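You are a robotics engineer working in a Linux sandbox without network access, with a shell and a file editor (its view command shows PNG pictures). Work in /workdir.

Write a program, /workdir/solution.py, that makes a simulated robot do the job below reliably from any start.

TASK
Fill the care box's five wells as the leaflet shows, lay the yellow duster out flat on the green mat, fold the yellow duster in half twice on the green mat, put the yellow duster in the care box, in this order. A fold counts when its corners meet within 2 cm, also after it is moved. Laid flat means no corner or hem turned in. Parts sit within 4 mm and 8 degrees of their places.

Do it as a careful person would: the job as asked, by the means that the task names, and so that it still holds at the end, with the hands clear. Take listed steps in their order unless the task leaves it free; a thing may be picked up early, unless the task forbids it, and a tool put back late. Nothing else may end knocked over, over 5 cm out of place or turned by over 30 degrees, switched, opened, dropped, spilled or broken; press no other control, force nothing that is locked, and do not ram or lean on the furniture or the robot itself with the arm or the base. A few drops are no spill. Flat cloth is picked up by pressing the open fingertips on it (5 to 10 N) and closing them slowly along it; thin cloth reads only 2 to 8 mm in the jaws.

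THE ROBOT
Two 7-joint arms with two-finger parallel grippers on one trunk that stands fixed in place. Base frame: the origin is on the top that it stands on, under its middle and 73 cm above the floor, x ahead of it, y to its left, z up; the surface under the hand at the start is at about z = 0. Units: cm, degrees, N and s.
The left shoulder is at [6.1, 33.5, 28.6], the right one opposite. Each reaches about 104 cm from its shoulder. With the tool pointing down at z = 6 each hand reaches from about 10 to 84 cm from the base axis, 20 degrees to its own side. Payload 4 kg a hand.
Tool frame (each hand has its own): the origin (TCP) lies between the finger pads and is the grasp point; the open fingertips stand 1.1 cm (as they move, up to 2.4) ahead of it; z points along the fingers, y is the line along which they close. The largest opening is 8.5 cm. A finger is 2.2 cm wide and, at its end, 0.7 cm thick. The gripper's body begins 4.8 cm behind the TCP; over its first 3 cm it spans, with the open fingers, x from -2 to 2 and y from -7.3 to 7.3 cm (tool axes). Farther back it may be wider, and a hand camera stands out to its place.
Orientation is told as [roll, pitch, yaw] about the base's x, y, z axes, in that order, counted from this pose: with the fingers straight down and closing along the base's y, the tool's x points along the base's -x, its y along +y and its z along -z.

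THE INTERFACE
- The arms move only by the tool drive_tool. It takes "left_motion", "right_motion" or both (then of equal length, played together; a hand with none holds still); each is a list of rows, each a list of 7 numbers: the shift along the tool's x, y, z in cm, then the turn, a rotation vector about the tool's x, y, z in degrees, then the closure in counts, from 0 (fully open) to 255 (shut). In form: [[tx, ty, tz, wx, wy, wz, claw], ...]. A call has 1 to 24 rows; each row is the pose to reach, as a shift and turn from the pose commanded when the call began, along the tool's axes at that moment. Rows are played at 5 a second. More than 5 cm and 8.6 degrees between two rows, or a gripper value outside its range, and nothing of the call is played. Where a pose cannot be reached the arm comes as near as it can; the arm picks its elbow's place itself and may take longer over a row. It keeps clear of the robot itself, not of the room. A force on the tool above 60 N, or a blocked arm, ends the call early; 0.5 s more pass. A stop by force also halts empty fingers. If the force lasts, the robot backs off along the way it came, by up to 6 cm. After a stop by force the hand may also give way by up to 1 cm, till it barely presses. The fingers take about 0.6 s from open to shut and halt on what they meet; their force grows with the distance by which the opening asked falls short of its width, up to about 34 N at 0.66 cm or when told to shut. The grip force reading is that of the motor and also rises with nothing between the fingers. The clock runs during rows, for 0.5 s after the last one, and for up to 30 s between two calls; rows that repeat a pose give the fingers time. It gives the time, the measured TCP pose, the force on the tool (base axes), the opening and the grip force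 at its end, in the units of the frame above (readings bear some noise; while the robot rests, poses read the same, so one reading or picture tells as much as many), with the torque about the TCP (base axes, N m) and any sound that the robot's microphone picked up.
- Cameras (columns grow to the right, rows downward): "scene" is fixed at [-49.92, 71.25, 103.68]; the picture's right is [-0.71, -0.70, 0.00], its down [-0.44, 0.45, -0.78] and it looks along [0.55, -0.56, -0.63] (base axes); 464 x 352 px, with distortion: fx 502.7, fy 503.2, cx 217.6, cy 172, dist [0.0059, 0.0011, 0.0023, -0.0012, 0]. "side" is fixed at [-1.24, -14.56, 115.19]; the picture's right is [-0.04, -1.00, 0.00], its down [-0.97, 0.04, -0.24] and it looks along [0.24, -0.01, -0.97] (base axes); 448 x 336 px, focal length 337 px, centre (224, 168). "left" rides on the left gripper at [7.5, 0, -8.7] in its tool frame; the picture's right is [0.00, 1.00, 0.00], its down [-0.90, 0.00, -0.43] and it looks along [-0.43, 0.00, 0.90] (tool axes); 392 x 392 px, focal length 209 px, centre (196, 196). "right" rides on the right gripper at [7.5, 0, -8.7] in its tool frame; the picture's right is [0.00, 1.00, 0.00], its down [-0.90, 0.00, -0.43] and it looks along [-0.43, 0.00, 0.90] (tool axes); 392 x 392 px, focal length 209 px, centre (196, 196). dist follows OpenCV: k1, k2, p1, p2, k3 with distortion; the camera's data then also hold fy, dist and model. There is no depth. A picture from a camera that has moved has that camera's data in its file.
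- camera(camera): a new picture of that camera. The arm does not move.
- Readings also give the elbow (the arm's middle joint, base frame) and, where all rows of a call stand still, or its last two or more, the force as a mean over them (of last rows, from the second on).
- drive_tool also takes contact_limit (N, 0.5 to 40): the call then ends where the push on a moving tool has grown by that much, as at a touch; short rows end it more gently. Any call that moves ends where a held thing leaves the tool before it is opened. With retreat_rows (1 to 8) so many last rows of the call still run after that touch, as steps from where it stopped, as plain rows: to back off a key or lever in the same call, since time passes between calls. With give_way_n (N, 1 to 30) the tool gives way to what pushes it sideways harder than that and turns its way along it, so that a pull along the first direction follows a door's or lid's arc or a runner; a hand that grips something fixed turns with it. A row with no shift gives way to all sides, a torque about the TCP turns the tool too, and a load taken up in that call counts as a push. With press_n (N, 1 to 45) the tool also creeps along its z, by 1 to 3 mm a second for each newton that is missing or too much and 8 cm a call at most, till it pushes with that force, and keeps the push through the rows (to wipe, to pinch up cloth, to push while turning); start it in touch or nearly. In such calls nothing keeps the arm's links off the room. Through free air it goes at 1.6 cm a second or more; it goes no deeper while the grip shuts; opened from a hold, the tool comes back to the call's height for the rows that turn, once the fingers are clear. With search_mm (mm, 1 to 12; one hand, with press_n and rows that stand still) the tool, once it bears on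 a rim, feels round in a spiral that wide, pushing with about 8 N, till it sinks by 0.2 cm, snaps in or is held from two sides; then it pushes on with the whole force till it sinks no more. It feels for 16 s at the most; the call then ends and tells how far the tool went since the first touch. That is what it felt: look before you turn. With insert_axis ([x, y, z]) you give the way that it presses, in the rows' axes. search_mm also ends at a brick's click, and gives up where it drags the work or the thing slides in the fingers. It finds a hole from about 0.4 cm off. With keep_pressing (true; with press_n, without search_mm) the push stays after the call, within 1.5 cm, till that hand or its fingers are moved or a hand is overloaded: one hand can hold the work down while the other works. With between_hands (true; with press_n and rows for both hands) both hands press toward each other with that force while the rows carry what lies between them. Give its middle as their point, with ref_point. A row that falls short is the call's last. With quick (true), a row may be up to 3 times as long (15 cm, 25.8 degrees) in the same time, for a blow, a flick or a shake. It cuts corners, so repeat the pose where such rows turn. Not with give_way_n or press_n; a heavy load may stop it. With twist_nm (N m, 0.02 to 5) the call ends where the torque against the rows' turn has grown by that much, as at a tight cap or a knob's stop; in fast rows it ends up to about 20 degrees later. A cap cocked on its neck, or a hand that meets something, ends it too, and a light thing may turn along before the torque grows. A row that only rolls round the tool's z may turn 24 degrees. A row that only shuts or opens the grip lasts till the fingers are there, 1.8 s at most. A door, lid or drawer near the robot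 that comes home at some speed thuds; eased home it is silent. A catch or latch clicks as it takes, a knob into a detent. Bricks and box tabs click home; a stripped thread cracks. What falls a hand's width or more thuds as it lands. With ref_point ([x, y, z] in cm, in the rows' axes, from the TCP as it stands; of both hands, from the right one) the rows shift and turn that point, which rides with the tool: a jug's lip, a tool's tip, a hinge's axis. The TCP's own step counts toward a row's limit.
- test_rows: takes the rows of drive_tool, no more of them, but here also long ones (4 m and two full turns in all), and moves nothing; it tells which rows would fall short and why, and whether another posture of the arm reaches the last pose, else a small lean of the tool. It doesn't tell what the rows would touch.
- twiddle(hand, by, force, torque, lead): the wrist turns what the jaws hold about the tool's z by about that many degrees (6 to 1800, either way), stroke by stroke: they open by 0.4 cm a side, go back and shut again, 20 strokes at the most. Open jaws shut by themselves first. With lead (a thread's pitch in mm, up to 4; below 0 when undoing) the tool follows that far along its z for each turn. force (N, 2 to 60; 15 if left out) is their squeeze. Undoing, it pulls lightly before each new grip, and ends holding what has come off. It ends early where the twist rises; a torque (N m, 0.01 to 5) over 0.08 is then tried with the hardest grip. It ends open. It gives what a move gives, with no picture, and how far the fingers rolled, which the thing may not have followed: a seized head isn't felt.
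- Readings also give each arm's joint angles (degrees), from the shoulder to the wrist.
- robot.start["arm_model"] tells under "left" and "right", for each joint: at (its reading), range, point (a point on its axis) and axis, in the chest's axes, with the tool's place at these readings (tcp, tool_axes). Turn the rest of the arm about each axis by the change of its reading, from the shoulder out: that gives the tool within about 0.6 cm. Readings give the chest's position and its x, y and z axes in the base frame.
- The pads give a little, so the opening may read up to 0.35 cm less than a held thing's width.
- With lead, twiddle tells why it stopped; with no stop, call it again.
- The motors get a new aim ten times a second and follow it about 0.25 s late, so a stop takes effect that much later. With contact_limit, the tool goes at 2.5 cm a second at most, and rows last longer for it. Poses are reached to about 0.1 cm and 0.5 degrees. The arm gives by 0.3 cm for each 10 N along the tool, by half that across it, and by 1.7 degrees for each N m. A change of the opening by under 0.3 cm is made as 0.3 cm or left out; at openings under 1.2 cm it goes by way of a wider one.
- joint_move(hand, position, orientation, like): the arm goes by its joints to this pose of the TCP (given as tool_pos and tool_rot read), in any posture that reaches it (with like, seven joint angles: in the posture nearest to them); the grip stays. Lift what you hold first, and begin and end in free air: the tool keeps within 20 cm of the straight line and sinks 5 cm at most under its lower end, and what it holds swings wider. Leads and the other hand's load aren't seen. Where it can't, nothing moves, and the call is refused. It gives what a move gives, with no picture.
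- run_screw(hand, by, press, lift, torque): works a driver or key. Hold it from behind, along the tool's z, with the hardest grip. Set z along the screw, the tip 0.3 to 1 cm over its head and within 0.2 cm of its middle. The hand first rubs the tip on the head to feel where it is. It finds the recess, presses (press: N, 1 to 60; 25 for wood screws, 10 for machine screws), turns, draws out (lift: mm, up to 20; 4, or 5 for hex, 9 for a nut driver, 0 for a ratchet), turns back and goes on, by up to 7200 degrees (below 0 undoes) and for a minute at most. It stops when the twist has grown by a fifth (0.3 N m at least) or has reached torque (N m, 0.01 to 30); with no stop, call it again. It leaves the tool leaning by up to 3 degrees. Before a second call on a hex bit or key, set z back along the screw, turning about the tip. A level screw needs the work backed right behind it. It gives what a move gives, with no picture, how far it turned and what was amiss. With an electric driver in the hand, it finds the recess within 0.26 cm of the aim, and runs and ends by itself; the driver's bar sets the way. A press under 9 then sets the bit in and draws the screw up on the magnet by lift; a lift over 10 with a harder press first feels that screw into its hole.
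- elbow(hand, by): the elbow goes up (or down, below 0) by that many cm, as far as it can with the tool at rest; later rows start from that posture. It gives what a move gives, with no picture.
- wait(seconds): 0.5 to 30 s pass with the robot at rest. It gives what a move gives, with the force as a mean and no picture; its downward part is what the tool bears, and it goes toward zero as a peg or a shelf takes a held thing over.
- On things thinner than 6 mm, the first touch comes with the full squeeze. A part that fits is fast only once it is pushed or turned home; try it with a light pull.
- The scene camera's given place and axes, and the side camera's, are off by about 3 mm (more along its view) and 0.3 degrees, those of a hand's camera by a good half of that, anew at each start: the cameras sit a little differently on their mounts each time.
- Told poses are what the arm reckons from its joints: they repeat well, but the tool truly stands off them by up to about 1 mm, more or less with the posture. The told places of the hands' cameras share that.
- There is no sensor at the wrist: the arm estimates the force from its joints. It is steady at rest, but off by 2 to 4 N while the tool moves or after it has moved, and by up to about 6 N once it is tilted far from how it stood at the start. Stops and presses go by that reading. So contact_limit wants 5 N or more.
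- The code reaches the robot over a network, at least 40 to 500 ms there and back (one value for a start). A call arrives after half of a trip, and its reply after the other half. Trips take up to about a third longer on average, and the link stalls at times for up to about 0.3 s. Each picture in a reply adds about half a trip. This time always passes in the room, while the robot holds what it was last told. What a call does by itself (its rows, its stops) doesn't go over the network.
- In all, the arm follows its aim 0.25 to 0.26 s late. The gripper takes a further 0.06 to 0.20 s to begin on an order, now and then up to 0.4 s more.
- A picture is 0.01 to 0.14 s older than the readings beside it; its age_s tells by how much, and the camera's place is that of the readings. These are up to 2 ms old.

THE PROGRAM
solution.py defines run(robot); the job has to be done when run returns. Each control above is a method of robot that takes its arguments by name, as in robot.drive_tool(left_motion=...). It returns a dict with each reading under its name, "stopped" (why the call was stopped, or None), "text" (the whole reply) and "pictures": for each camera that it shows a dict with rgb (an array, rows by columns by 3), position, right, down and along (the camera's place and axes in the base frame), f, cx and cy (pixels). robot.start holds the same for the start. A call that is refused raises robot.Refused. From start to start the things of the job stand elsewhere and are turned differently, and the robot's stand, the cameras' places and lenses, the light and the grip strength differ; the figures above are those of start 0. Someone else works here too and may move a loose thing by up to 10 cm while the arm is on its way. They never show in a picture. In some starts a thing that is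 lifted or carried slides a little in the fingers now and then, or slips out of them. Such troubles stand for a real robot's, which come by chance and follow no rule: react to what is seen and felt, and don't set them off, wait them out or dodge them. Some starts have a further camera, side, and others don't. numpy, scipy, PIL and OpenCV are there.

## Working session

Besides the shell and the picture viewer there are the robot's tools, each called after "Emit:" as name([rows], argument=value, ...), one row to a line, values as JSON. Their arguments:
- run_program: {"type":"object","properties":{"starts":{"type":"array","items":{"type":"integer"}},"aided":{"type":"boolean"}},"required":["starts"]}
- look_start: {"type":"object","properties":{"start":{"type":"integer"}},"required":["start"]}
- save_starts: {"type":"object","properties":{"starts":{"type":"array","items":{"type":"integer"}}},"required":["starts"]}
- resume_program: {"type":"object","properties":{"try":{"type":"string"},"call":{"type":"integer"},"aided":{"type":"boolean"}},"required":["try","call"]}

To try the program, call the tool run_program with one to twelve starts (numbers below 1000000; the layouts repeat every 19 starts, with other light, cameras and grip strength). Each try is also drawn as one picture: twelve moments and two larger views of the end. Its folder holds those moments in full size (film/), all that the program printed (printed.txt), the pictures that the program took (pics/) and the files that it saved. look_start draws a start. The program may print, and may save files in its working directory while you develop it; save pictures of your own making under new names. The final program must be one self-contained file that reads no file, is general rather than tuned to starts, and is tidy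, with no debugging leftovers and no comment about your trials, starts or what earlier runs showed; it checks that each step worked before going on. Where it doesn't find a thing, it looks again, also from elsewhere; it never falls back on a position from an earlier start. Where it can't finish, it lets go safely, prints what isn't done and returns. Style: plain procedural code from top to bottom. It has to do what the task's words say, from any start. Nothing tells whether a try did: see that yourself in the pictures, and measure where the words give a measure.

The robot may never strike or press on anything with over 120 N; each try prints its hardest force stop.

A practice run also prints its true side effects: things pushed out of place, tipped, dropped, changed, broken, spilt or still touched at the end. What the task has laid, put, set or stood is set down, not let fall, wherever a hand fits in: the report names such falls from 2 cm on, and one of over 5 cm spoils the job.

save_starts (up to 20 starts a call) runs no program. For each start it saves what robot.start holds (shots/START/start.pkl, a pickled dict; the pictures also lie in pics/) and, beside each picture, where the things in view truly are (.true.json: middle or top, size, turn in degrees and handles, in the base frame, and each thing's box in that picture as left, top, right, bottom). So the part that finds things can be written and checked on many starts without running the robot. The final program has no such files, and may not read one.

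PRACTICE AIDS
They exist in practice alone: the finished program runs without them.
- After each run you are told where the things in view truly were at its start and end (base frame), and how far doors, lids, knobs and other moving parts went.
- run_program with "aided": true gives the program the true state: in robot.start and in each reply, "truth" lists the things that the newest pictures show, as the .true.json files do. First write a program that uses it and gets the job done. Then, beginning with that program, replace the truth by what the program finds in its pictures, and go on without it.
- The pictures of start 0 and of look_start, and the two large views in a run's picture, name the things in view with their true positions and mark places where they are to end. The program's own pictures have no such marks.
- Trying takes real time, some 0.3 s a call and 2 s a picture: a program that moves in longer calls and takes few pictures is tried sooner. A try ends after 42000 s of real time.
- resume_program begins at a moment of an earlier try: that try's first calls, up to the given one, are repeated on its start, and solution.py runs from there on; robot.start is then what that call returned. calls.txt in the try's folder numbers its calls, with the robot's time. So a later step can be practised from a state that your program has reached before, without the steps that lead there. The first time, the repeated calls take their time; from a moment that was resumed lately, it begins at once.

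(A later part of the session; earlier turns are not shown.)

```bash
cd /workdir; cat s/vision.py s/places.py s/models.py
```

```text
# ---------------------------------------------------------------- seeing

def project(pic, points):
    d = np.asarray(points, float) - pic['position']
    depth = np.maximum(d @ pic['along'], 0.5)
    return np.stack([pic['cx'] + pic['f'] * (d @ pic['right']) / depth,
                     pic['cy'] + pic['f'] * (d @ pic['down']) / depth], axis=-1)


def sample(image, uv):
    """Values of an image at a table of picture positions; 0 outside."""
    uv = (uv - 0.5).astype(np.float32)
    return cv2.remap(image, uv[..., 0], uv[..., 1], cv2.INTER_LINEAR)


def blur(image, sigma):
    return cv2.GaussianBlur(image, (0, 0), sigma)


def between(x, low, high, soft):
    return np.clip(np.minimum(x - low, high - x) / soft + 0.5, 0, 1)


def cover(pic, points):
    """The part of a picture that a convex thing with these points covers."""
    mask = np.zeros(pic['rgb'].shape[:2], np.uint8)
    cv2.fillConvexPoly(mask, cv2.convexHull(project(pic, points).astype(np.int32)), 1)
    return mask > 0


def corners_of(low, high):
    return np.array([[x, y, z] for x in (low[0], high[0]) for y in (low[1], high[1]) for z in (low[2], high[2])])


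def study(pic, pose, gap):
    """Adds to a hand camera's picture how much each pixel looks like each material, and where the hand hides the view."""
    rgb = pic['rgb'].astype(np.float32)
    pic['tone'] = tone = np.log(blur(rgb, 0.7) + 8)
    red, blue, light = tone[..., 0] - tone[..., 1], tone[..., 2] - tone[..., 1], tone[..., 1]
    shade = np.clip(70 * np.log(rgb[..., 1] + 8) - 140, 0, 255).astype(np.uint8)
    speckle = blur(cv2.medianBlur(cv2.absdiff(shade, cv2.medianBlur(shade, 7)), 5).astype(np.float32), 1)
    tan = between(blur(red + blue, 1), -0.3, 0.075, 0.06) * between(blur(red - blue, 1), 0.12, 0.8, 0.1)
    gold = between(red, -0.08, 0.47, 0.08) * between(blue, -3, -0.38, 0.12)
    glare = between(red, -0.05, 0.07, 0.04) * between(light, 5.15, 9, 0.2) * np.interp(blue, [-0.25, -0.1, 0.04, 0.08], [1, 0.55, 0.55, 0])
    pic['maps'] = dict(
        sage=between(red, -0.3, -0.06, 0.06) * between(blue, -0.2, 0.09, 0.06),
        blue=between(blue, 0.095, 0.6, 0.08) * between(red, -0.4, 0.04, 0.06),
        gold=np.maximum(gold, glare).astype(np.float32),
        amber=between(red, 0.33, 1.5, 0.1) * between(blue, -3, -0.24, 0.12),
        white=between(red + blue, -0.16, 0.05, 0.06) * between(red - blue, -0.08, 0.28, 0.08) * between(light, 4.5, 9, 0.4),
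        black=between(red, -0.1, 0.1, 0.06) * between(blue, -0.08, 0.16, 0.06) * between(light, 0, 4.9, 0.5),
        cork=tan * between(speckle, 2.6, 99, 1.6) * between(blur(light, 1.5), 4.1, 9, 0.3),
        wood=tan * between(light, 4.7, 9, 0.3),
        green=between(red, -1, -0.25, 0.1) * between(blue, -0.4, 0.05, 0.06))
    tip = np.interp(gap, [4, 8.5], [TIP, 1.1])
    hidden = np.zeros(light.shape, bool)
    for s in (1, -1):
        for low, high in (((-1.2, s * gap / 2, tip - 3.8), (1.2, s * (gap / 2 + 0.9), tip + 0.1)),
                          ((-2, s * (gap / 2 + 0.2), -6), (1.7, s * 7.5, tip - 3.6)), ((-3, 0, -7), (2.2, s * 7.5, -4.8))):
            hidden |= cover(pic, corners_of(low, high) @ pose[1].T + pose[0])
    pic['open'] = (~hidden).astype(np.float32)
    return pic


def climb(score, start, steps, rounds=5):
    """Pattern search for the best of score, which rates a whole table of guesses at once."""
    best, steps = np.array(start, float), np.array(steps, float)
    free = np.flatnonzero(steps)
    moves = np.zeros((3 ** len(free), len(best)))
    moves[:, free] = np.array(list(np.ndindex(*[3] * len(free)))) - 1
    moves = moves[np.argsort(np.abs(moves).sum(axis=1), kind='stable')]
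    moves = moves[np.abs(moves).sum(axis=1) <= 2]
    for _ in range(rounds):
        for _ in range(8):
            values = score(best + moves * steps)
            k = int(np.argmax(values))
            best = best + moves[k] * steps
            if k == 0:
                break
        steps = steps / 2
    return best, float(values[k])


# ---------------------------------------------------------------- finding the mat and the box

MAT_SIDE, MAT_TOP = 42.0, 0.2
BOX_LENGTH, BOX_WIDTH, BOX_RIM, BOX_WALL = 28.0, 25.0, 3.6, 0.8
INSERT_WIDTH = 6.2
WELL_TOP, WELL_ROW = 3.0, -10.11            # height of the wells' mouths; their row, from the box's middle
WELLS = ((9.2, 1.9), (4.0, 2.5), (-1.2, 1.8), (-5.7, 1.8))     # place along the row, radius
SLOT = (-9.8, 4.7, 2.6)                  # place along the row, length, width
ORIGIN = np.zeros(3)


def placed(points, poses):
    """Points of a level thing for each pose (x, y, yaw[, rise])."""
    c, s = np.cos(np.radians(poses[:, 2:3])), np.sin(np.radians(poses[:, 2:3]))
    x, y, z = points.T
    return np.stack([poses[:, :1] + c * x - s * y, poses[:, 1:2] + s * x + c * y, z + poses[:, 3:].sum(1, keepdims=True)], -1)


def grid(xs, ys, z):
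    return np.array([[x, y, z] for x in xs for y in ys], float)


def search_table(pics, material, inside, outside):
    """The pose (x, y, yaw) at which the points inside show the material and those outside do not, and how well."""
    points = np.vstack([inside, outside])
    signs = np.concatenate([np.full(len(inside), 1 / len(inside)), np.full(len(outside), -1 / len(outside))]) / 2
    votes = [blur((2 * pic['maps'][material] - 1) * pic['open'], 1.5) for pic in pics]

    def score(poses):
        world = placed(points, poses)
        return np.clip(sum(sample(v, project(pic, world)) for pic, v in zip(pics, votes)), -1, 1) @ signs

    poses = np.array([[x, y, a] for x in range(16, 66, 3) for y in range(-60, 62, 3) for a in range(-36, 37, 12)], float)
    return max((climb(score, pose, [1.5, 1.5, 4], 4) for pose in poses[np.argsort(-score(poses))[:4]]), key=lambda r: r[1])


def sides_of(loop):
    """The middles of a loop's sides and their outward directions."""
    outs = np.cross(np.roll(loop, -1, 0) - loop, UP)
    return (loop + np.roll(loop, -1, 0)) / 2, outs / np.linalg.norm(outs, axis=1, keepdims=True)


def fit_edges(pic, tint, edges, pose, step, hidden=False):
    """Shifts a level thing (x, y, yaw, rise) till the tint grows across its edges. Returns its pose and the contrast."""
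    points, across = edges
    pose = np.array(pose, float)
    free = cv2.erode(pic['open'] * ~np.asarray(hidden), np.ones((7, 7)), borderValue=0)
    weights = sample(free, project(pic, placed(points, pose[None])))[0]
    pixel = np.linalg.norm(at(pose, 0) - pic['position']) / pic['f']
    for reach in (step, step / 2, 0):
        image = blur(pic['tone'] @ np.float32(tint), max(0.6 * reach / pixel, 0.3))
        gap = max(reach, pixel) * across

        def score(poses):
            a, b = (sample(image, project(pic, placed(points + s * gap, poses))) for s in (1, -1))
            return np.tanh(3 * (a - b)) @ weights / max(weights.sum(), 1)

        size = max(reach / 2, 0.06)
        pose, contrast = climb(score, pose, [size, size, 2 * size, size * (reach < step)], 3)
    return pose, contrast


def clearest(pics, pose):
    """The picture that shows a place best."""
    return min(pics, key=lambda pic: np.linalg.norm(project(pic, at(pose, 0)) - [pic['cx'], 0.6 * pic['cy']]))


def find_mat(pics):
    inside = np.vstack([frame(ORIGIN, 0, side, side, MAT_TOP, 4) for side in (MAT_SIDE - 3, MAT_SIDE / 2)])
    pose, fit = search_table(pics, 'green', inside, frame(ORIGIN, 0, MAT_SIDE + 3, MAT_SIDE + 3, MAT_TOP, 4))
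    points, outs = sides_of(frame(ORIGIN, 0, MAT_SIDE, MAT_SIDE, MAT_TOP))
    pose = fit_edges(clearest(pics, pose), [-1, 1, 0], (points, -outs), [*pose, 0], 0.8)[0]
    return (at(pose, 0), float(pose[2])) if fit > 0.55 else None


def floor_under(points):
    """Height of what lies under points: the table, the mat, the box's floor or its insert."""
    z = np.zeros(len(points))
    for (centre, yaw), low, high, top in ((S['mat'], (-21, -21), (21, 21), MAT_TOP), (S['box'], (-14, -12.5), (14, 12.5), BOX_WALL),
                                          (S['box'], (-14, -12.5), (-7, 12.5), WELL_TOP)):
        local = (points[:, :2] - centre[:2]) @ turn(UP, yaw)[:2, :2]
        z[((local > low) & (local < high)).all(axis=1)] = top
    return z


def fit_box(pic, pose, step, hidden=False):
    """The box's pose (x, y, yaw, rise) from where its pale wood meets the table and the dark insert, and from the wells."""
    eye = (pic['position'] - at(pose, 0)) @ turn(UP, pose[2])
    wall, facing = sides_of(frame(ORIGIN, 0, BOX_LENGTH, BOX_WIDTH, BOX_RIM, 0.8))
    wall[((eye - wall) * facing).sum(axis=1) > 0, 2] = 0
    insert, outs = sides_of(frame([WELL_ROW, 0], 0, INSERT_WIDTH, BOX_WIDTH - 2 * BOX_WALL, WELL_TOP, 0.6))
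    beyond = ((eye - insert) * outs).sum(axis=1) > 0
    insert[beyond, 2] = np.where(outs[beyond, 0] > 0.5, BOX_WALL, BOX_RIM)
    mouths = [ring([WELL_ROW, along], radius, WELL_TOP, 40) for along, radius in WELLS]
    mouths.append(frame([WELL_ROW, SLOT[0]], 0, *SLOT[1:], WELL_TOP, 0.3))
    edges = [(wall, -facing), (insert, outs)] + [sides_of(mouth) for mouth in mouths]
    return fit_edges(pic, [0.5, 0.5, 0], [np.vstack(e) for e in zip(*edges)], [*pose[:3], 0], step, hidden)


def find_box(pics):
    inside = np.vstack([grid(range(-5, 13, 4), range(-10, 11, 4), 1.5),
                        frame(ORIGIN, 0, BOX_LENGTH - BOX_WALL, BOX_WIDTH - BOX_WALL, BOX_RIM, 4)])
    outside = np.vstack([grid((-11.5, -8.5), range(-10, 11, 2), WELL_TOP),
                         frame(ORIGIN, 0, BOX_LENGTH + 4, BOX_WIDTH + 4, 2, 3)])
    pose, fit = search_table(pics, 'wood', inside, outside)
    pose = fit_box(clearest(pics, pose), pose, 0.7)[0]
    return (at(pose, 0), float(pose[2])) if fit > 0.4 else None


# ---------------------------------------------------------------- finding the parts

def pot(colour):
    bands = [(0, 0, 'white'), (1, 0, 'white'), (1, 0.4, colour), (1, 0.8, 'white'), (1, 3.3, colour),
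             (1, 4.0, 'white'), (1, 4.5, colour), (1, 5.6, colour), (0, 5.6, None)]
    return dict(size=(3.4, 3.4, 5.6), bare=3.25, colour=colour, profile=bands)


# For each part: its size, the height left bare under the fingertips when it is gripped, its telling
# colour, and its profile as (share of its width, height, material from there on).
PARTS = {
    'jar': dict(size=(4.8, 4.8, 4.8), bare=3.15, colour='gold', profile=[
        (0, 0, 'gold'), (1, 0, 'gold'), (1, 0.7, 'white'), (1, 2.4, 'gold'), (1, 4.8, 'gold'), (0, 4.8, None)]),
    'bottle': dict(size=(3.6, 3.6, 10.6), bare=4.2, colour='amber', profile=[
        (0, 0, 'amber'), (1, 0, 'amber'), (1, 1.8, 'white'), (1, 5.3, 'amber'), (1, 6.6, 'amber'),
        (0.55, 8.9, 'black'), (0.55, 10.6, 'black'), (0, 10.6, None)]),
    'green pot': pot('sage'),
    'blue pot': pot('blue'),
    'cork': dict(size=(4.5, 2.4, 7.0), bare=4.4, colour='cork', profile=[
        (0, 0, 'cork'), (1, 0, 'cork'), (1, 7.0, 'cork'), (0, 7.0, None)]),
}


def section(name, step):
    """A part's cross-section: its corners, the middles of its sides and their normals, scaled by length."""
    a, b = PARTS[name]['size'][:2]
    corners = ring(ORIGIN, a / 2, 0, int(np.pi * a / step) + 1) if a == b else frame(ORIGIN, 0, a, b, 0, step)
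    sides = np.roll(corners, -1, 0) - corners
    return corners, corners + sides / 2, np.cross(sides, UP)


def skin(name, step):
    """Patches of a part's surface about its middle: places, normals scaled by area, materials."""
    size, profile = PARTS[name]['size'], PARTS[name]['profile']
    places, normals, materials = [], [], []
    for (r0, z0, material), (r1, z1, _) in zip(profile, profile[1:]):
        count = int(np.ceil(np.hypot((r1 - r0) * size[1] / 2, z1 - z0) / step))
        for f in (np.arange(count) + 0.5) / count:
            r = r0 + f * (r1 - r0)
            _, middles, outs = section(name, step / max(r, 0.3))
            places.append(r * middles + (z0 + f * (z1 - z0) - size[2] / 2) * UP)
            normals.append(((z1 - z0) * outs - (r1 - r0) * np.outer((middles * outs).sum(axis=1), UP)) * r / count)
            materials += [material] * len(middles)
    return np.vstack(places), np.vstack(normals), np.array(materials)


SKINS = {(name, step): skin(name, step) for name in PARTS for step in (0.8, 0.35)}


def part_axes(poses):
    """Axes of a part for each pose (x, y, z, heading, tilt, spin); its top points along the heading as it tilts."""
    return Rot.from_euler('ZYZ', np.atleast_2d(poses)[:, 3:], degrees=True).as_matrix()


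def half_height(name, axes):
    size, up = np.array(PARTS[name]['size']), np.abs(axes[:, 2])
    if size[0] == size[1]:
        return (np.hypot(up[:, 0], up[:, 1]) * size[0] + up[:, 2] * size[2]) / 2
    return up @ size / 2


def resting(name, poses):
    """The poses with their heights set so that the part touches what is under it."""
    return np.column_stack([poses[:, :2], floor_under(poses) + half_height(name, part_axes(poses)), poses[:, 3:]])


def rate(name, pics, poses, step=0.35):
    """For each guessed pose of a part: the area that looks right less the area that does not, and the area in view."""
    places, normals, materials = SKINS[name, step]
    axes = part_axes(poses).transpose(0, 2, 1)
    points, facing = poses[:, None, :3] + places @ axes, normals @ axes
    weights = np.where(materials == PARTS[name]['colour'], 1, 0.4) * (points[..., 2] > floor_under(poses)[:, None])
    gain, seen = np.zeros(len(poses)), np.zeros(len(poses))
    for pic in pics:
        ray, uv = pic['position'] - points, project(pic, points)
        area = np.maximum((ray * facing).sum(axis=2), 0) * pic['position'][2] ** 2 / np.maximum(ray[..., 2], 3) ** 3
        area *= sample(pic['open'], uv) * weights
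        right = sum((area[:, materials == m] * sample(pic['maps'][m], uv[:, materials == m])).sum(axis=1)
                    for m in set(materials))
        whole = area.sum(axis=1)
        gain += np.maximum(2 * right - whole, -0.3 * whole)
        seen += whole
    return gain, seen


def find_part(name, pics, near=None, radius=14, share=0.2):
    """A part's pose as it stands, lies or leans; None if it is not in the pictures."""
    xs, ys = np.arange(-3, S['box'][0][0] + 15), np.arange(-66, S['mat'][0][1] + 12)
    places, hint = grid(xs, ys, 0), 0
    places[:, 2] = floor_under(places) + 3.5
    for pic in pics:
        plan = sample(pic['maps'][PARTS[name]['colour']] * pic['open'], project(pic, places.reshape(len(xs), -1, 3)))
        hint = np.maximum(hint, blur(plan, 1.2) - blur(plan, 4))
    hint = hint.ravel() * (1 if near is None else np.hypot(*(places - near[:3])[:, :2].T) < radius)
    hint *= np.min([np.hypot(*(places - foot)[:, :2].T) for foot in (ORIGIN, *SHOULDER.values())], axis=0) > 6
    places = places[np.argsort(-hint)[:min(300, int((hint > 0.06).sum()))]]
    if not len(places):
        return None
    if name == 'cork':
        kinds = [[(a, tilt, spin) for a in range(0, 180, 20)] for tilt, spin in ((0, 0), (90, 0), (90, 90))]
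    else:
        kinds = [[(0, 0, 0)], [(0, 180, 0)]] + [[(a + b, 90, 0) for a in range(0, 180, 30)] for b in (0, 180)]
    found = []
    for kind in kinds:
        poses = resting(name, np.array([[*p, *angles] for p in places for angles in kind]))
        pose = poses[np.argmax(rate(name, pics, poses, 0.8)[0])]
        pose, gain = climb(lambda guesses: rate(name, pics, resting(name, guesses))[0], pose,
                           [0.5, 0.5, 0, 8 * (len(kind) > 1), 0, 0], 4)
        pose = resting(name, pose[None])[0]
        found.append((gain * (1 if pose[4] == 0 else 0.88), pose))
        if pose[4] == 90 and len(pics) > 1:
            pose, gain = climb(lambda guesses: rate(name, pics, guesses, 0.8)[0], pose, [0.6, 0.6, 0.6, 8, 10, 0], 3)
            if pose[2] - half_height(name, part_axes(pose))[0] > -0.5:
                found.append((0.76 * gain, pose))
    pose = max(found, key=lambda f: f[0])[1]
    gain, seen = rate(name, pics, pose[None])
    S['fit'] = (gain[0], gain[0] / (seen[0] + 1e-6), [round(f[0], 1) for f in found])  #D
    return pose if gain[0] > 2.5 and gain[0] > share * seen[0] else None


def part_edges(name, eye):
    """Points on the edges of a part as seen from eye, in its own axes, and the edges' directions."""
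    size, profile = PARTS[name]['size'], np.array([p[:2] for p in PARTS[name]['profile'][1:-1]])
    corners, middles, outs = section(name, 0.15)
    front = ((eye - middles) * outs).sum(axis=1) > 0
    points, directions = [], []
    for r, z in profile:
        shown = front | (z == size[2])
        points.append(r * middles[shown] + (z - size[2] / 2) * UP)
        directions.append(np.cross(UP, outs[shown]))
    levels = np.arange(0.1, size[2], 0.15)
    levels = levels[np.interp(levels, profile[:, 1], profile[:, 0]) == 1]
    for corner in corners[front != np.roll(front, 1)]:
        points.append(corner + np.outer(levels - size[2] / 2, UP))
        directions.append(np.tile(0.15 * UP, (len(levels), 1)))
    return np.vstack(points), np.vstack(directions)


def unspeckled(tone):
    """A picture's tone with the specks of cork wiped out, and a further channel that tells where they were."""
    def morph(image, kind, size):
        return cv2.morphologyEx(image, kind, np.ones((size, size)))

    rough = morph(morph(morph(tone[..., 2].copy(), cv2.MORPH_GRADIENT, 5), cv2.MORPH_CLOSE, 5), cv2.MORPH_OPEN, 15)
    return np.dstack([0.3 * morph(tone, cv2.MORPH_CLOSE, 9), 4 * np.clip(morph(rough, cv2.MORPH_ERODE, 5), 0.08, 0.3)])


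def fit_held(name, pic, middle, axes, R):
    """Middle and axes of a part in the jaws of a tool with axes R, from its edges in the hand camera's picture."""
    def posed(guesses):
        spun = Rot.from_rotvec(np.outer(guesses[:, 3], R[:, 1]), degrees=True).as_matrix() @ axes
        return middle + guesses[:, :1] * np.cross(R[:, 1], UP) + guesses[:, 1:2] * R[:, 1] + guesses[:, 2:3] * UP, spun

    plain = unspeckled(pic['tone']) if name == 'cork' else pic['tone']
    guess = np.zeros(4)
    for reach in (4, 2, 1):
        (m,), (A,) = posed(guess[None])
        points, directions = part_edges(name, (pic['position'] - m) @ A)
        uv = project(pic, m + points @ A.T)
        along = project(pic, m + (points + directions) @ A.T) - uv
        length = np.linalg.norm(along, axis=1)
        across = reach * along[:, ::-1] * [1, -1] / length[:, None]
        weights = length * sample(cv2.erode(pic['open'], np.ones((5, 5))), uv[None])[0]
        tone = blur(plain, 0.6 * reach)

        def score(guesses):
            ms, As = posed(guesses)
            uv = project(pic, ms[:, None] + points @ As.transpose(0, 2, 1))
            step = np.linalg.norm(sample(tone, uv + across) - sample(tone, uv - across), axis=2)
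            return np.sqrt(step + 0.03) @ weights / weights.sum() - np.abs(guesses) @ [0.08, 0.06, 0.2, 0.03]

        guess = climb(score, guess, np.array([0.06, 0.06, 0.06, 0.8]) * reach, 3)[0]
    S['guess'] = guess  #D
    return [x[0] for x in posed(guess[None])]
```

```bash
cd /workdir; cat s/parts.py
```

```text
# ---------------------------------------------------------------- planning a part's move

def body(name, middle, axes):
    return middle + SKINS[name, 0.8][0] @ axes.T


def obstacles(but=None):
    """Points on what a hand must keep off: the robot's feet and mast, the box, the leaflet and the other parts."""
    points = [ring(ORIGIN, 4.8, z) for z in (2, 5)] + [frame([-2.5, 0], 0, 17.5, 5, z) for z in (8, 11)]
    points += [ring([-0.3 * z, 0], 2.5, 10 + z, 8) for z in range(0, 50, 3)]
    points += [ring(s, 6.0, z, 24) for s in SHOULDER.values() for z in range(2, 36, 2)]
    centre, yaw = S['box']
    points += [frame(centre, yaw, BOX_LENGTH - d, BOX_WIDTH - d, BOX_RIM, 0.5) for d in (0, 2 * BOX_WALL)]
    points += [frame(centre + WELL_ROW * way(yaw), yaw, INSERT_WIDTH, BOX_WIDTH - 2, WELL_TOP)]
    points += [body(name, pose[:3], part_axes(pose)[0])[::2] for name, pose in S['parts'].items() if name != but]
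    return np.vstack(points + [leaflet()])


def leaflet():
    return in_box([[15 + 0.35 * z, y, z] for y in range(-26, 17, 3) for z in range(3, 28, 3)])


def in_box(points):
    centre, yaw = S['box']
    return centre + np.asarray(points, float) @ turn(UP, yaw).T


def well_mouth(index):
    return in_box([WELL_ROW, (*WELLS, SLOT)[index][0], WELL_TOP])


def clearance(p, R, gap, points):
    """Least distance from the points and the table to the fingers, the gripper, its camera and the wrist."""
    q = (points[np.linalg.norm(points - p + 12 * R[:, 2], axis=1) < 24] - p) @ R
    q[:, 1] = np.abs(q[:, 1])
    tip = np.interp(gap, [4, 8.5], [TIP, 1.1])
    boxes = np.array([[-1.1, gap / 2, tip - 3.8, 1.1, gap / 2 + 0.75, tip],
                      [-1.4, gap / 2, -4.8, 1.4, gap / 2 + 2.6, tip - 3.4],
                      [-2, 0, -9, 2, 7.3, -4.8], [-4.2, 0, -WRIST, 4.2, 4.6, -7.8], [0, 0, -14, 10.5, 3, -7.2]])
    outside = np.maximum(boxes[:, None, :3] - q, q - boxes[:, None, 3:])
    apart = np.linalg.norm(np.maximum(outside, 0), axis=2) + np.minimum(outside.max(axis=2), 0)
    above_table = p[2] + np.minimum(boxes[2:, :3] * R[2], boxes[2:, 3:] * R[2]).sum(axis=1).min() - 0.6
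    return float(np.min(apart - [[0], [0.2], [0.5], [1], [1]], initial=min(5, above_table)))


def hand_cost(hand, p, R, gap, points, need):
    """What speaks against going straight down to a pose; infinite if the hand cannot."""
    reach = min(slack(hand, p + z * UP, R) for z in (0, 12))
    room = min(clearance(p + z * UP, R, gap, points) for z in (0, 3, 9)) if reach >= 0 else -1
    if room < need:
        return np.inf
    wrist = p - WRIST * R[:, 2]
    crossing = max(0, 32 - dist(wrist, SHOULDER[other(hand)]))
    return 4 * max(0, 3 - reach) + 15 * max(0, need + 1 - room) + 0.04 * abs(posture(hand, p, R)[0][6]) + 2 * crossing


def stands(name, pose):
    up = part_axes(pose)[0, 2, 2]
    return (abs(up) if name == 'cork' else up) > 0.97


def grips(name, pose, tilt):
    """Tool poses that grip a part as it stands or lies, each with the width that the jaws span."""
    size, A = PARTS[name]['size'], part_axes(pose)[0]
    on_end = abs(A[2, 2]) > 0.97
    if name == 'cork':
        lines = [(heading(A[:, k]) + s, size[k]) for k in (0, 1) for s in (90, -90) if abs(A[2, k]) < 0.5]
    else:
        lines = [(pose[3] + a, size[0]) for a in range(0, 360, 15 if on_end else 180)]
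    if abs(A[2, 2]) < 0.2 and size[2] < 7.5:
        lines += [(pose[3] + a, size[2]) for a in (90, -90)]
    below = 1.15 * np.cos(np.radians(tilt)) + 1.1 * abs(np.sin(np.radians(tilt)))
    found = []
    for yaw, width in lines:
        if on_end:
            pad = pose[:3] + (PARTS[name]['bare'] + below - size[2] / 2) * UP
        else:
            pad = pose[:3] + 0.5 * A[:, 2] * (name != 'cork' and abs(way(yaw) @ A[:, 2]) > 0.1)
            pad[2] = max(pad[2] - 0.2, floor_under(pad[None])[0] + 0.35 + below)
        found.append((pad - (TIP - 1.15) * downward(yaw, tilt)[:, 2], downward(yaw, tilt), width))
    return found


def staging_spot():
    return at(S['mat'][0], MAT_TOP) - turn(UP, S['mat'][1]) @ [6, 11, 0]


def raising_costs(name, points):
    """For a part that lies on the mat with its top toward each heading: what speaks against gripping it to stand it up."""
    p = staging_spot() + 2.8 * UP
    costs = np.array([min(hand_cost(hand, p, downward(a + 180, 50), 6, points, 0.3) for hand in HANDS)
                      for a in range(0, 360, 15)])
    costs = np.minimum(costs, np.roll(costs, 12)) if name == 'cork' else costs
    return np.maximum(costs, np.maximum(np.roll(costs, 1), np.roll(costs, -1)) / 2)


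def best_put(hand, name, hold, goal, points, raising=None):
    """The cheapest (cost, pose) in which a hand sets a held part down: in a well, or standing or lying on the mat."""
    offset, relative, width = hold
    upright = np.degrees(np.arctan2(relative[0, 2], -relative[2, 2]))
    upright = wrap(2 * upright) / 2 if name == 'cork' else upright
    if abs(relative[1, 2]) > 0.5:
        tilts = (0,) if goal == 'lie' else ()
    else:
        tilts = (wrap(upright + 90), wrap(upright - 90)) if goal == 'lie' else (upright,)
    foot = at(well_mouth(goal), BOX_WALL) if isinstance(goal, int) else staging_spot()
    best = (np.inf, None)
    for tilt in (t for t in tilts if abs(t) < 61):
        for yaw in range(0, 360, 15):
            R = downward(S['box'][1] + yaw, tilt)
            A = R @ relative
            askance = abs(A[:, 0] @ way(S['box'][1] + 90)) * (name == 'cork')
            if isinstance(goal, int) and askance > 0.1:
                continue
            cost = 0.5 * abs(tilt) + 0.3 * max(0, -tilt)
            cost += raising[round(heading(A[:, 2]) / 15) % 24] if goal == 'lie' else 6 * askance
            p = foot + half_height(name, A[None])[0] * UP - R @ offset
            if cost < best[0]:
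                best = min(best, (cost + hand_cost(hand, p, R, width + 0.9, points, 0.1), (p, R)), key=lambda b: b[0])
    return best


def plan_moves(name, index, spare, need):
    """Ways to bring a part into its well, or a step nearer to that by way of the mat; the best first."""
    pose, points = S['parts'][name], obstacles(name)
    A, upright = part_axes(pose)[0], stands(name, pose)
    goals = {index: 0, 'stand': 30} if upright else {'stand': 0, 'lie': 60}
    raising = None if upright else raising_costs(name, points)
    plans = []
    for tilt in (0, 10, -10, 20, -20, 30, -30, 40, -40, 50, -50, 60):
        if upright and len(plans) > 5 and 0.7 * abs(tilt) > sorted(plan['cost'] for plan in plans)[2]:
            break
        for hand in HANDS:
            takes = [(hand_cost(hand, p, R, min(width + spare, 8.5), points, need), p, R, width)
                     for p, R, width in grips(name, pose, tilt)]
            for cost, p, R, width in sorted(takes, key=lambda take: take[0])[:2 if len(takes) > 6 else 6]:
                hold = ((pose[:3] - p) @ R, R.T @ A, width)
                for goal, detour in goals.items() if cost < np.inf else ():
                    more, put = best_put(hand, name, hold, goal, points, raising)
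                    if more < np.inf:
                        plans.append(dict(cost=cost + more + detour + 0.2 * abs(tilt), hand=hand, tilt=tilt, goal=goal,
                                          take=(p, R), put=put, hold=hold, gap=min(width + spare, 8.5)))
                    if more < 20 and cost < 20:
                        break
    return sorted(plans, key=lambda plan: plan['cost'])


def carry_way(name, plan, lead):
    """Waypoints for the loaded hand, as low as is clear of everything; lead is the arm's way to the part."""
    hand, (offset, relative, width) = plan['hand'], plan['hold']
    points = obstacles(name)
    tree, load = spatial.cKDTree(points), body(name, offset, relative)[::3]
    choices = sorted(((rise, bow) for rise in np.arange(2.5, 15, 1.25) for bow in (0, 6, -6, 12, -12, 20, -20)),
                     key=lambda c: c[0] + 0.2 * abs(c[1]))
    refusals = 0
    for rise, bow in choices:
        z = max(plan['take'][0][2], plan['put'][0][2]) + rise
        ends = raised(plan['take'], z), raised(plan['put'], z)
        for p, R in route(hand, *ends, bow, 24)[::-1]:
            carried = p + load @ R.T
            if (carried[:, 2].min() < 1.5 or tree.query(carried, distance_upper_bound=1.3)[0].min() < 1.3
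                    or slack(hand, p, R) < -1 or clearance(p, R, width, points) < 0.8):
                break
        else:
            path = [ends[0]] + route(hand, *ends, bow)
            if reachable({hand: lead + path + [plan['put']]}):
                return path
            refusals += 1
            if refusals == 4:
                break
    return None


def hover(hand, pose):
    """Goes by the joints to a place well above a pose. Returns whether the arm did."""
    return any(repose(hand, raised(pose, z)) for z in (26, 22, 18))


def choose_move(name, index):
    """The best plan for a part that the arm can follow, with the other hand parked. Where it has no way, it goes by its joints."""
    for by_joints, spare, need in ((False, 2.2, 0.3), (True, 2.2, 0.3), (False, 1.0, -0.4), (True, 1.0, -0.4)):
        failures = {hand: 0 for hand in HANDS}
        for plan in plan_moves(name, index, spare, need):
            hand = plan['hand']
            if failures[hand] < 4:
                park(other(hand))
                if by_joints:
                    move({hand: [raised(S['aim'][hand], 26)]})
                    lead = hover(hand, plan['take']) and reachable({hand: [plan['take']]}) and [plan['take']]
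                else:
                    lead = free_way(hand, plan['take'])
                plan['way'] = lead and carry_way(name, plan, lead)
                log('PLAN', name, hand, plan['goal'], 'cost %.0f tilt %d w %.1f' % (plan['cost'], plan['tilt'], plan['hold'][2]), plan['take'][0], round(lean_and_yaw(plan['take'][1])[1]), round(lean_and_yaw(plan['put'][1])[1]), by_joints, bool(lead), plan['way'] and plan['way'][4][0])  #D
                if plan['way'] or lead and by_joints:
                    return plan
                failures[hand] += 1
    return None


# ---------------------------------------------------------------- looking round

def view(hand, eye, yaw=0):
    """A picture from a hand's camera at about eye, or None if the arm does not get there."""
    pose = eye_pose(hand, eye, yaw)
    if pose is None:
        return None
    if dist(S['aim'][other(hand)][0], pose[0]) < 36:
        park(other(hand))
    return picture(hand, 'view') if travel(hand, pose) else None


def views_of(place, height):
    """Pictures of a place from several sides, one at a time."""
    for side, yaw in ((0, 0), (12, 30), (-12, -30), (0, -70), (0, 70)):
        eye = np.array([max(place[0] + 8, 24), place[1] + side, height])
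        for hand in sorted(HANDS, key=lambda h: abs(dist(eye, SHOULDER[h]) - 45)):
            pic = view(hand, eye, yaw)
            if pic:
                yield pic
                break


def search_part(name, place):
    """Looks for a part round a place, then all over the table, and notes where it and the loose ones near it are."""
    box = S['box'][0]
    for centre, height in ((place, 32), (box - [22, 0, 0], 44), (box - [22, -30, 0], 44), (box - [8, 24, 0], 44)):
        pics = []
        for pic in views_of(centre, height):
            pics.append(pic)
            pose = find_part(name, pics) if len(pics) > 1 else None
            if pose is not None:
                S['parts'][name] = pose
                told(name)  #D
                for near in set(S['parts']) - S['seated'] - {name}:
                    pose = find_part(near, pics, S['parts'][near], 9, 0.45)
                    S['parts'][near] = S['parts'][near] if pose is None else pose
                return
            if len(pics) == 3:
                break
    raise Failed(f'the {name} is nowhere to be seen')


def first_look():
    """Finds the mat and the box. Returns the pictures."""
    pics = []
    for x, shift in ((36, 0), (30, 14), (42, -14)):
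        move({h: [(np.array([x, measured(h)[0][1] + shift, 40.0]), S['aim'][h][1])] for h in HANDS}, hold=1)
        pics += [picture(hand, 'first') for hand in HANDS]
        S['mat'], S['box'] = find_mat(pics), find_box(pics)
        if S['mat'] and S['box']:
            return pics
    raise Failed('the mat or the box is nowhere to be seen')


def read_leaflet():
    """The well for each part, in the order of work. The sizes tell all but the two pots, whose order the leaflet shows."""
    for eye in ([0, -18, 30], [-2, -10, 30], [2, -20, 27]):
        R = downward(S['box'][1] + 180, -15)
        move({'right': [(in_box(eye) - R @ EYE, R)]}, hold=1)
        pic = picture('right', 'leaflet')
        sheet = cover(pic, in_box([[15 + 0.35 * z, y, z] for y in (-25, 0) for z in (1, 25)])) & (pic['open'] > 0)
        tone = pic['tone']
        paper = np.median(tone[sheet & (tone[..., 1] >= np.percentile(tone[sheet][:, 1], 70))], axis=0)
        red, blue = ((tone - paper) @ np.float32(tint) for tint in ([1, -1, 0], [0, -1, 1]))
        spots = [blur(sheet * shade, 3) for shade in (-red - np.abs(blue), np.minimum(blue, -2 * red))]
        (_, green, _, at_green), (_, slate, _, at_blue) = (cv2.minMaxLoc(spot) for spot in spots)
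        apart = np.subtract(at_green, at_blue)
        log('leaflet', green, slate, at_green, at_blue)  #D
        if min(green, slate) > 0.04 and 2 * abs(apart[1]) < abs(apart[0]) < 60:
            pots = ('green pot', 'blue pot')[::1 if apart[0] * (pic['right'] @ way(S['box'][1] + 90)) > 0 else -1]
            return {'jar': 1, 'bottle': 0, pots[0]: 2, pots[1]: 3, 'cork': 4}
    raise Failed('the leaflet cannot be read')


def survey(pics):
    """Brings both arms to their working posture and finds the parts."""
    move({'right': [(at(S['aim']['right'][0] - [10, 0, 0], 38), downward(180))]})
    for hand, y in (('right', -25), ('left', 15)):
        pose = eye_pose(hand, np.array([31, y, 46]), 0)
        if not repose(hand, pose):
            park(other(hand))
            repose(hand, pose)
        pics.append(picture(hand, 'survey'))
    poses = {name: find_part(name, pics) for name in PARTS}
    S['parts'] = {name: pose for name, pose in poses.items() if pose is not None}
    for name in S['parts']: told(name)  #D
    for name in set(PARTS) - set(S['parts']):
        search_part(name, in_box([-22, -8, 0]))


# ---------------------------------------------------------------- filling the wells

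def take_part(name, plan):
    """Checks from close by that the part is where planned, and grips it. Returns whether the hand holds it."""
    hand, (p, R), width = plan['hand'], plan['take'], plan['hold'][2]
    was = S['parts'][name]
    travel(hand, raised(plan['take'], was[2] + half_height(name, part_axes(was))[0] + 5))
    stay([hand], [0])
    pic = picture(hand, 'over_' + name[:3])
    pose = find_part(name, [pic], was, 13, 0.4)
    if pose is None or abs(wrap(pose[4] - was[4])) > 35:
        log('NOT THERE', name, was, pose)  #D
        search_part(name, was)
        return False
    if was[4] % 90:
        pose = climb(lambda guesses: rate(name, [pic], guesses)[0], was, [0.4, 0.4, 0, 5, 0, 0], 3)[0]
    S['parts'][name] = pose
    told(name)  #D
    p, R, spanned = min(grips(name, pose, plan['tilt']), key=lambda grip: np.linalg.norm(grip[1] - R))
    if dist(pose, was) > 0.9 or spanned != width or np.linalg.norm(R - plan['take'][1]) > 0.35:
        log('MOVED', name, was, pose)  #D
        return False
    plan['take'], plan['hold'] = (p, R), ((pose[:3] - p) @ R, R.T @ part_axes(pose)[0], width)
    settle(hand, (at(p, S['aim'][hand][0][2]), R, claw(plan['gap'])))
    if move({hand: [(p, R)]}, step=0.5, contact_limit=10):
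        stay([hand], [claw(width + 0.8), SHUT, SHUT])
        show(hand, 'gripped')  #D
        if abs(reading(hand, 'finger_gap') - width) < 0.5:
            return True
    let_go(hand, plan['gap'])
    return False


def let_go(hand, gap):
    stay([hand], [claw(gap)] * 6, [0, 0, 1.5, 4, 7, 10])


def holds_part(hand, width):
    return reading(hand, 'finger_gap') > width - 0.7


def set_down(hand, pose, width):
    p, R = pose
    move({hand: [(p + 1.5 * UP, R)]}, step=2.5, hold=1)
    move({hand: [(p - 0.8 * UP, R)]}, step=0.25, contact_limit=6)
    show(hand, 'staged')  #D
    let_go(hand, width + 1.6)


def set_on_mat(name, plan):
    (p, R), (offset, relative, width) = plan['put'], plan['hold']
    set_down(plan['hand'], plan['put'], width)
    A = R @ relative
    tilt = 90 * round(np.degrees(np.arccos(np.clip(A[2, 2], -1, 1))) / 90)
    if tilt == 90:
        angles = [heading(A[:, 2]), 90, 90 * (name == 'cork' and abs(A[2, 1]) > 0.7)]
    else:
        angles = [heading(A[:, 0]) * (name == 'cork'), 0, 0]
    S['parts'][name] = resting(name, np.array([[*(p + R @ offset), *angles]]))[0]


def refit_box(pic, hidden=False):
    """Notes the box's place from a close picture. Returns its pose (x, y, yaw, rise), or None if it is not there."""
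    for name in S['seated']:
        pose = S['parts'][name]
        hidden = hidden | cover(pic, body(name, pose[:3], 1.1 * part_axes(pose)[0]))
    box, contrast = fit_box(pic, [*S['box'][0][:2], S['box'][1]], 0.5, hidden)
    log('box', box, 'contrast %.2f' % contrast, (true('care box') or {}).get('centre'))  #D
    if contrast < 0.35:
        return None
    S['box'] = at(box, 0), float(box[2])
    return box


def seat(name, index):
    return np.array([*at(well_mouth(index), BOX_WALL + PARTS[name]['size'][2] / 2), S['box'][1], 0, 0])


def aim_at_well(name, plan):
    """The pose that sets the held part's foot in its well's mouth, from one picture of both; None if the box has gone."""
    hand, (offset, relative, width) = plan['hand'], plan['hold']
    p, R = measured(hand)
    pic = picture(hand, 'held_' + name[:3])
    box = refit_box(pic, cover(pic, p + body(name, offset, 1.15 * relative) @ R.T))
    if box is None:
        return None
    middle, A = fit_held(name, pic, p + R @ offset + box[3] * UP, R @ relative, R)
    axis = A[:, 2] * np.sign(A[2, 2])
    foot = (middle - axis * PARTS[name]['size'][2] / 2 - p) @ R
    log('held', S['guess'])  #D
    if axis[2] < np.cos(np.radians(2.5)):
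        R = turn(np.cross(axis, UP), np.degrees(np.arccos(axis[2]))) @ R
    if name == 'cork':
        R = turn(UP, wrap(2 * (box[2] - heading(A[:, 0]))) / 2) @ R
    return well_mouth(plan['goal']) + box[3] * UP - R @ foot, R


def insert(name, plan):
    """Lowers a held part into its well, feeling round for the mouth if it meets the rim. Returns whether it is in."""
    hand, (p, R), width = plan['hand'], plan['put'], plan['hold'][2]
    depth = WELL_TOP - BOX_WALL
    probes = 0.15 * np.array([i * way(0) + j * way(60) for i in range(-4, 5) for j in range(-2, 3)])
    probes = probes[np.argsort(np.linalg.norm(probes * [1, 1.6, 0], axis=1))]
    for height, tries in ((4, 9), (2.5, 9), (5, 23)):
        settle(hand, (p + (depth + height) * UP, R))
        target = holds_part(hand, width) and aim_at_well(name, plan)
        if not target:
            return False
        mouth, R = target
        p = mouth - depth * UP
        for probe in probes[:tries] @ turn(UP, lean_and_yaw(R)[1]).T:
            settle(hand, (mouth + probe + 0.8 * UP, R), step=1.5)
            t = true(NAMES[name]); log('probe', probe, t and np.array(t['centre']) - true('care box')['centre'] - [WELL_ROW, (*WELLS, SLOT)[plan['goal']][0], 0])  #D
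            move({hand: [(p + probe - 0.5 * UP, R)]}, step=0.25, contact_limit=6)
            sunk = mouth[2] - measured(hand)[0][2]
            log('sunk %.2f' % sunk, reading(hand, 'wrist_force'))  #D
            if not holds_part(hand, width):
                return False
            if sunk > 1.2:
                return True
            stay([hand], [SHUT], [0.6])
    return False


def move_part(name, index):
    """One grip's worth of bringing a part to its well."""
    plan = choose_move(name, index)
    if plan is None:
        search_part(name, S['parts'][name])
        plan = choose_move(name, index)
    if plan is None:
        raise Failed(f'no hand can take the {name} where it is')
    hand, width = plan['hand'], plan['hold'][2]
    if not take_part(name, plan):
        return
    if plan['way']:
        move({hand: [raised(S['aim'][hand], plan['way'][0][0][2])] + plan['way'][1:]}, step=2.5)
    else:
        move({hand: [raised(S['aim'][hand], 26)]}, step=2.5)
        if not hover(hand, plan['put']):
            return set_down(hand, plan['take'], width)
    if holds_part(hand, width) and plan['goal'] == index and insert(name, plan):
        let_go(hand, width + 0.9)
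        S['parts'][name] = seat(name, index)
        S['seated'].add(name)
    elif not holds_part(hand, width):
        log('LOST', name)  #D
        place = measured(hand)[0]
        let_go(hand, 8.5)
        search_part(name, place)
    elif plan['goal'] == index:
        put_back(name, plan)
    else:
        set_on_mat(name, plan)


def put_back(name, plan):
    """Stands a part that would not go in on the mat, and finds the box anew."""
    hand = plan['hand']
    plan['take'], plan['put'] = S['aim'][hand], best_put(hand, name, plan['hold'], 'stand', obstacles(name))[1]
    move({hand: [raised(plan['take'], 20)] + route(hand, raised(plan['take'], 20), raised(plan['put'], 20))}, step=2.5)
    set_on_mat(name, plan)
    for pic in views_of(S['box'][0] - [8, 0, 0], 44):
        box = find_box([pic])
        if box:
            S['box'] = box
            return
    raise Failed('the box is nowhere to be seen')


def unseated(wells):
    """The parts that no picture shows standing in their wells."""
    doubtful = set(wells)
    for count, pic in enumerate(views_of(in_box([WELL_ROW + 4, 0, 0]), 32)):
        refit_box(pic)
        for name in list(doubtful):
            gain, seen = rate(name, [pic], seat(name, wells[name]) + np.outer([0, 2.2], np.eye(6)[2]))
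            log('seat', name, gain, seen)  #D
            if gain[0] > max(2 + 0.2 * seen[0], 0.9 * gain[1]):
                doubtful.remove(name)
        if not doubtful or count == 2:
            break
    return doubtful


def fill_wells():
    pics = first_look()
    wells = read_leaflet()
    survey(pics)
    for _ in range(2):
        for name, index in wells.items():
            for _ in range(12):
                if name not in S['seated']:
                    move_part(name, index)
            if name not in S['seated']:
                raise Failed(f'the {name} does not go into its well')
        S['seated'] -= unseated(wells)
        if len(S['seated']) == len(wells):
            return
        for name in set(wells) - S['seated']:
            search_part(name, S['parts'][name])
    raise Failed('a part does not stay in its well')
```

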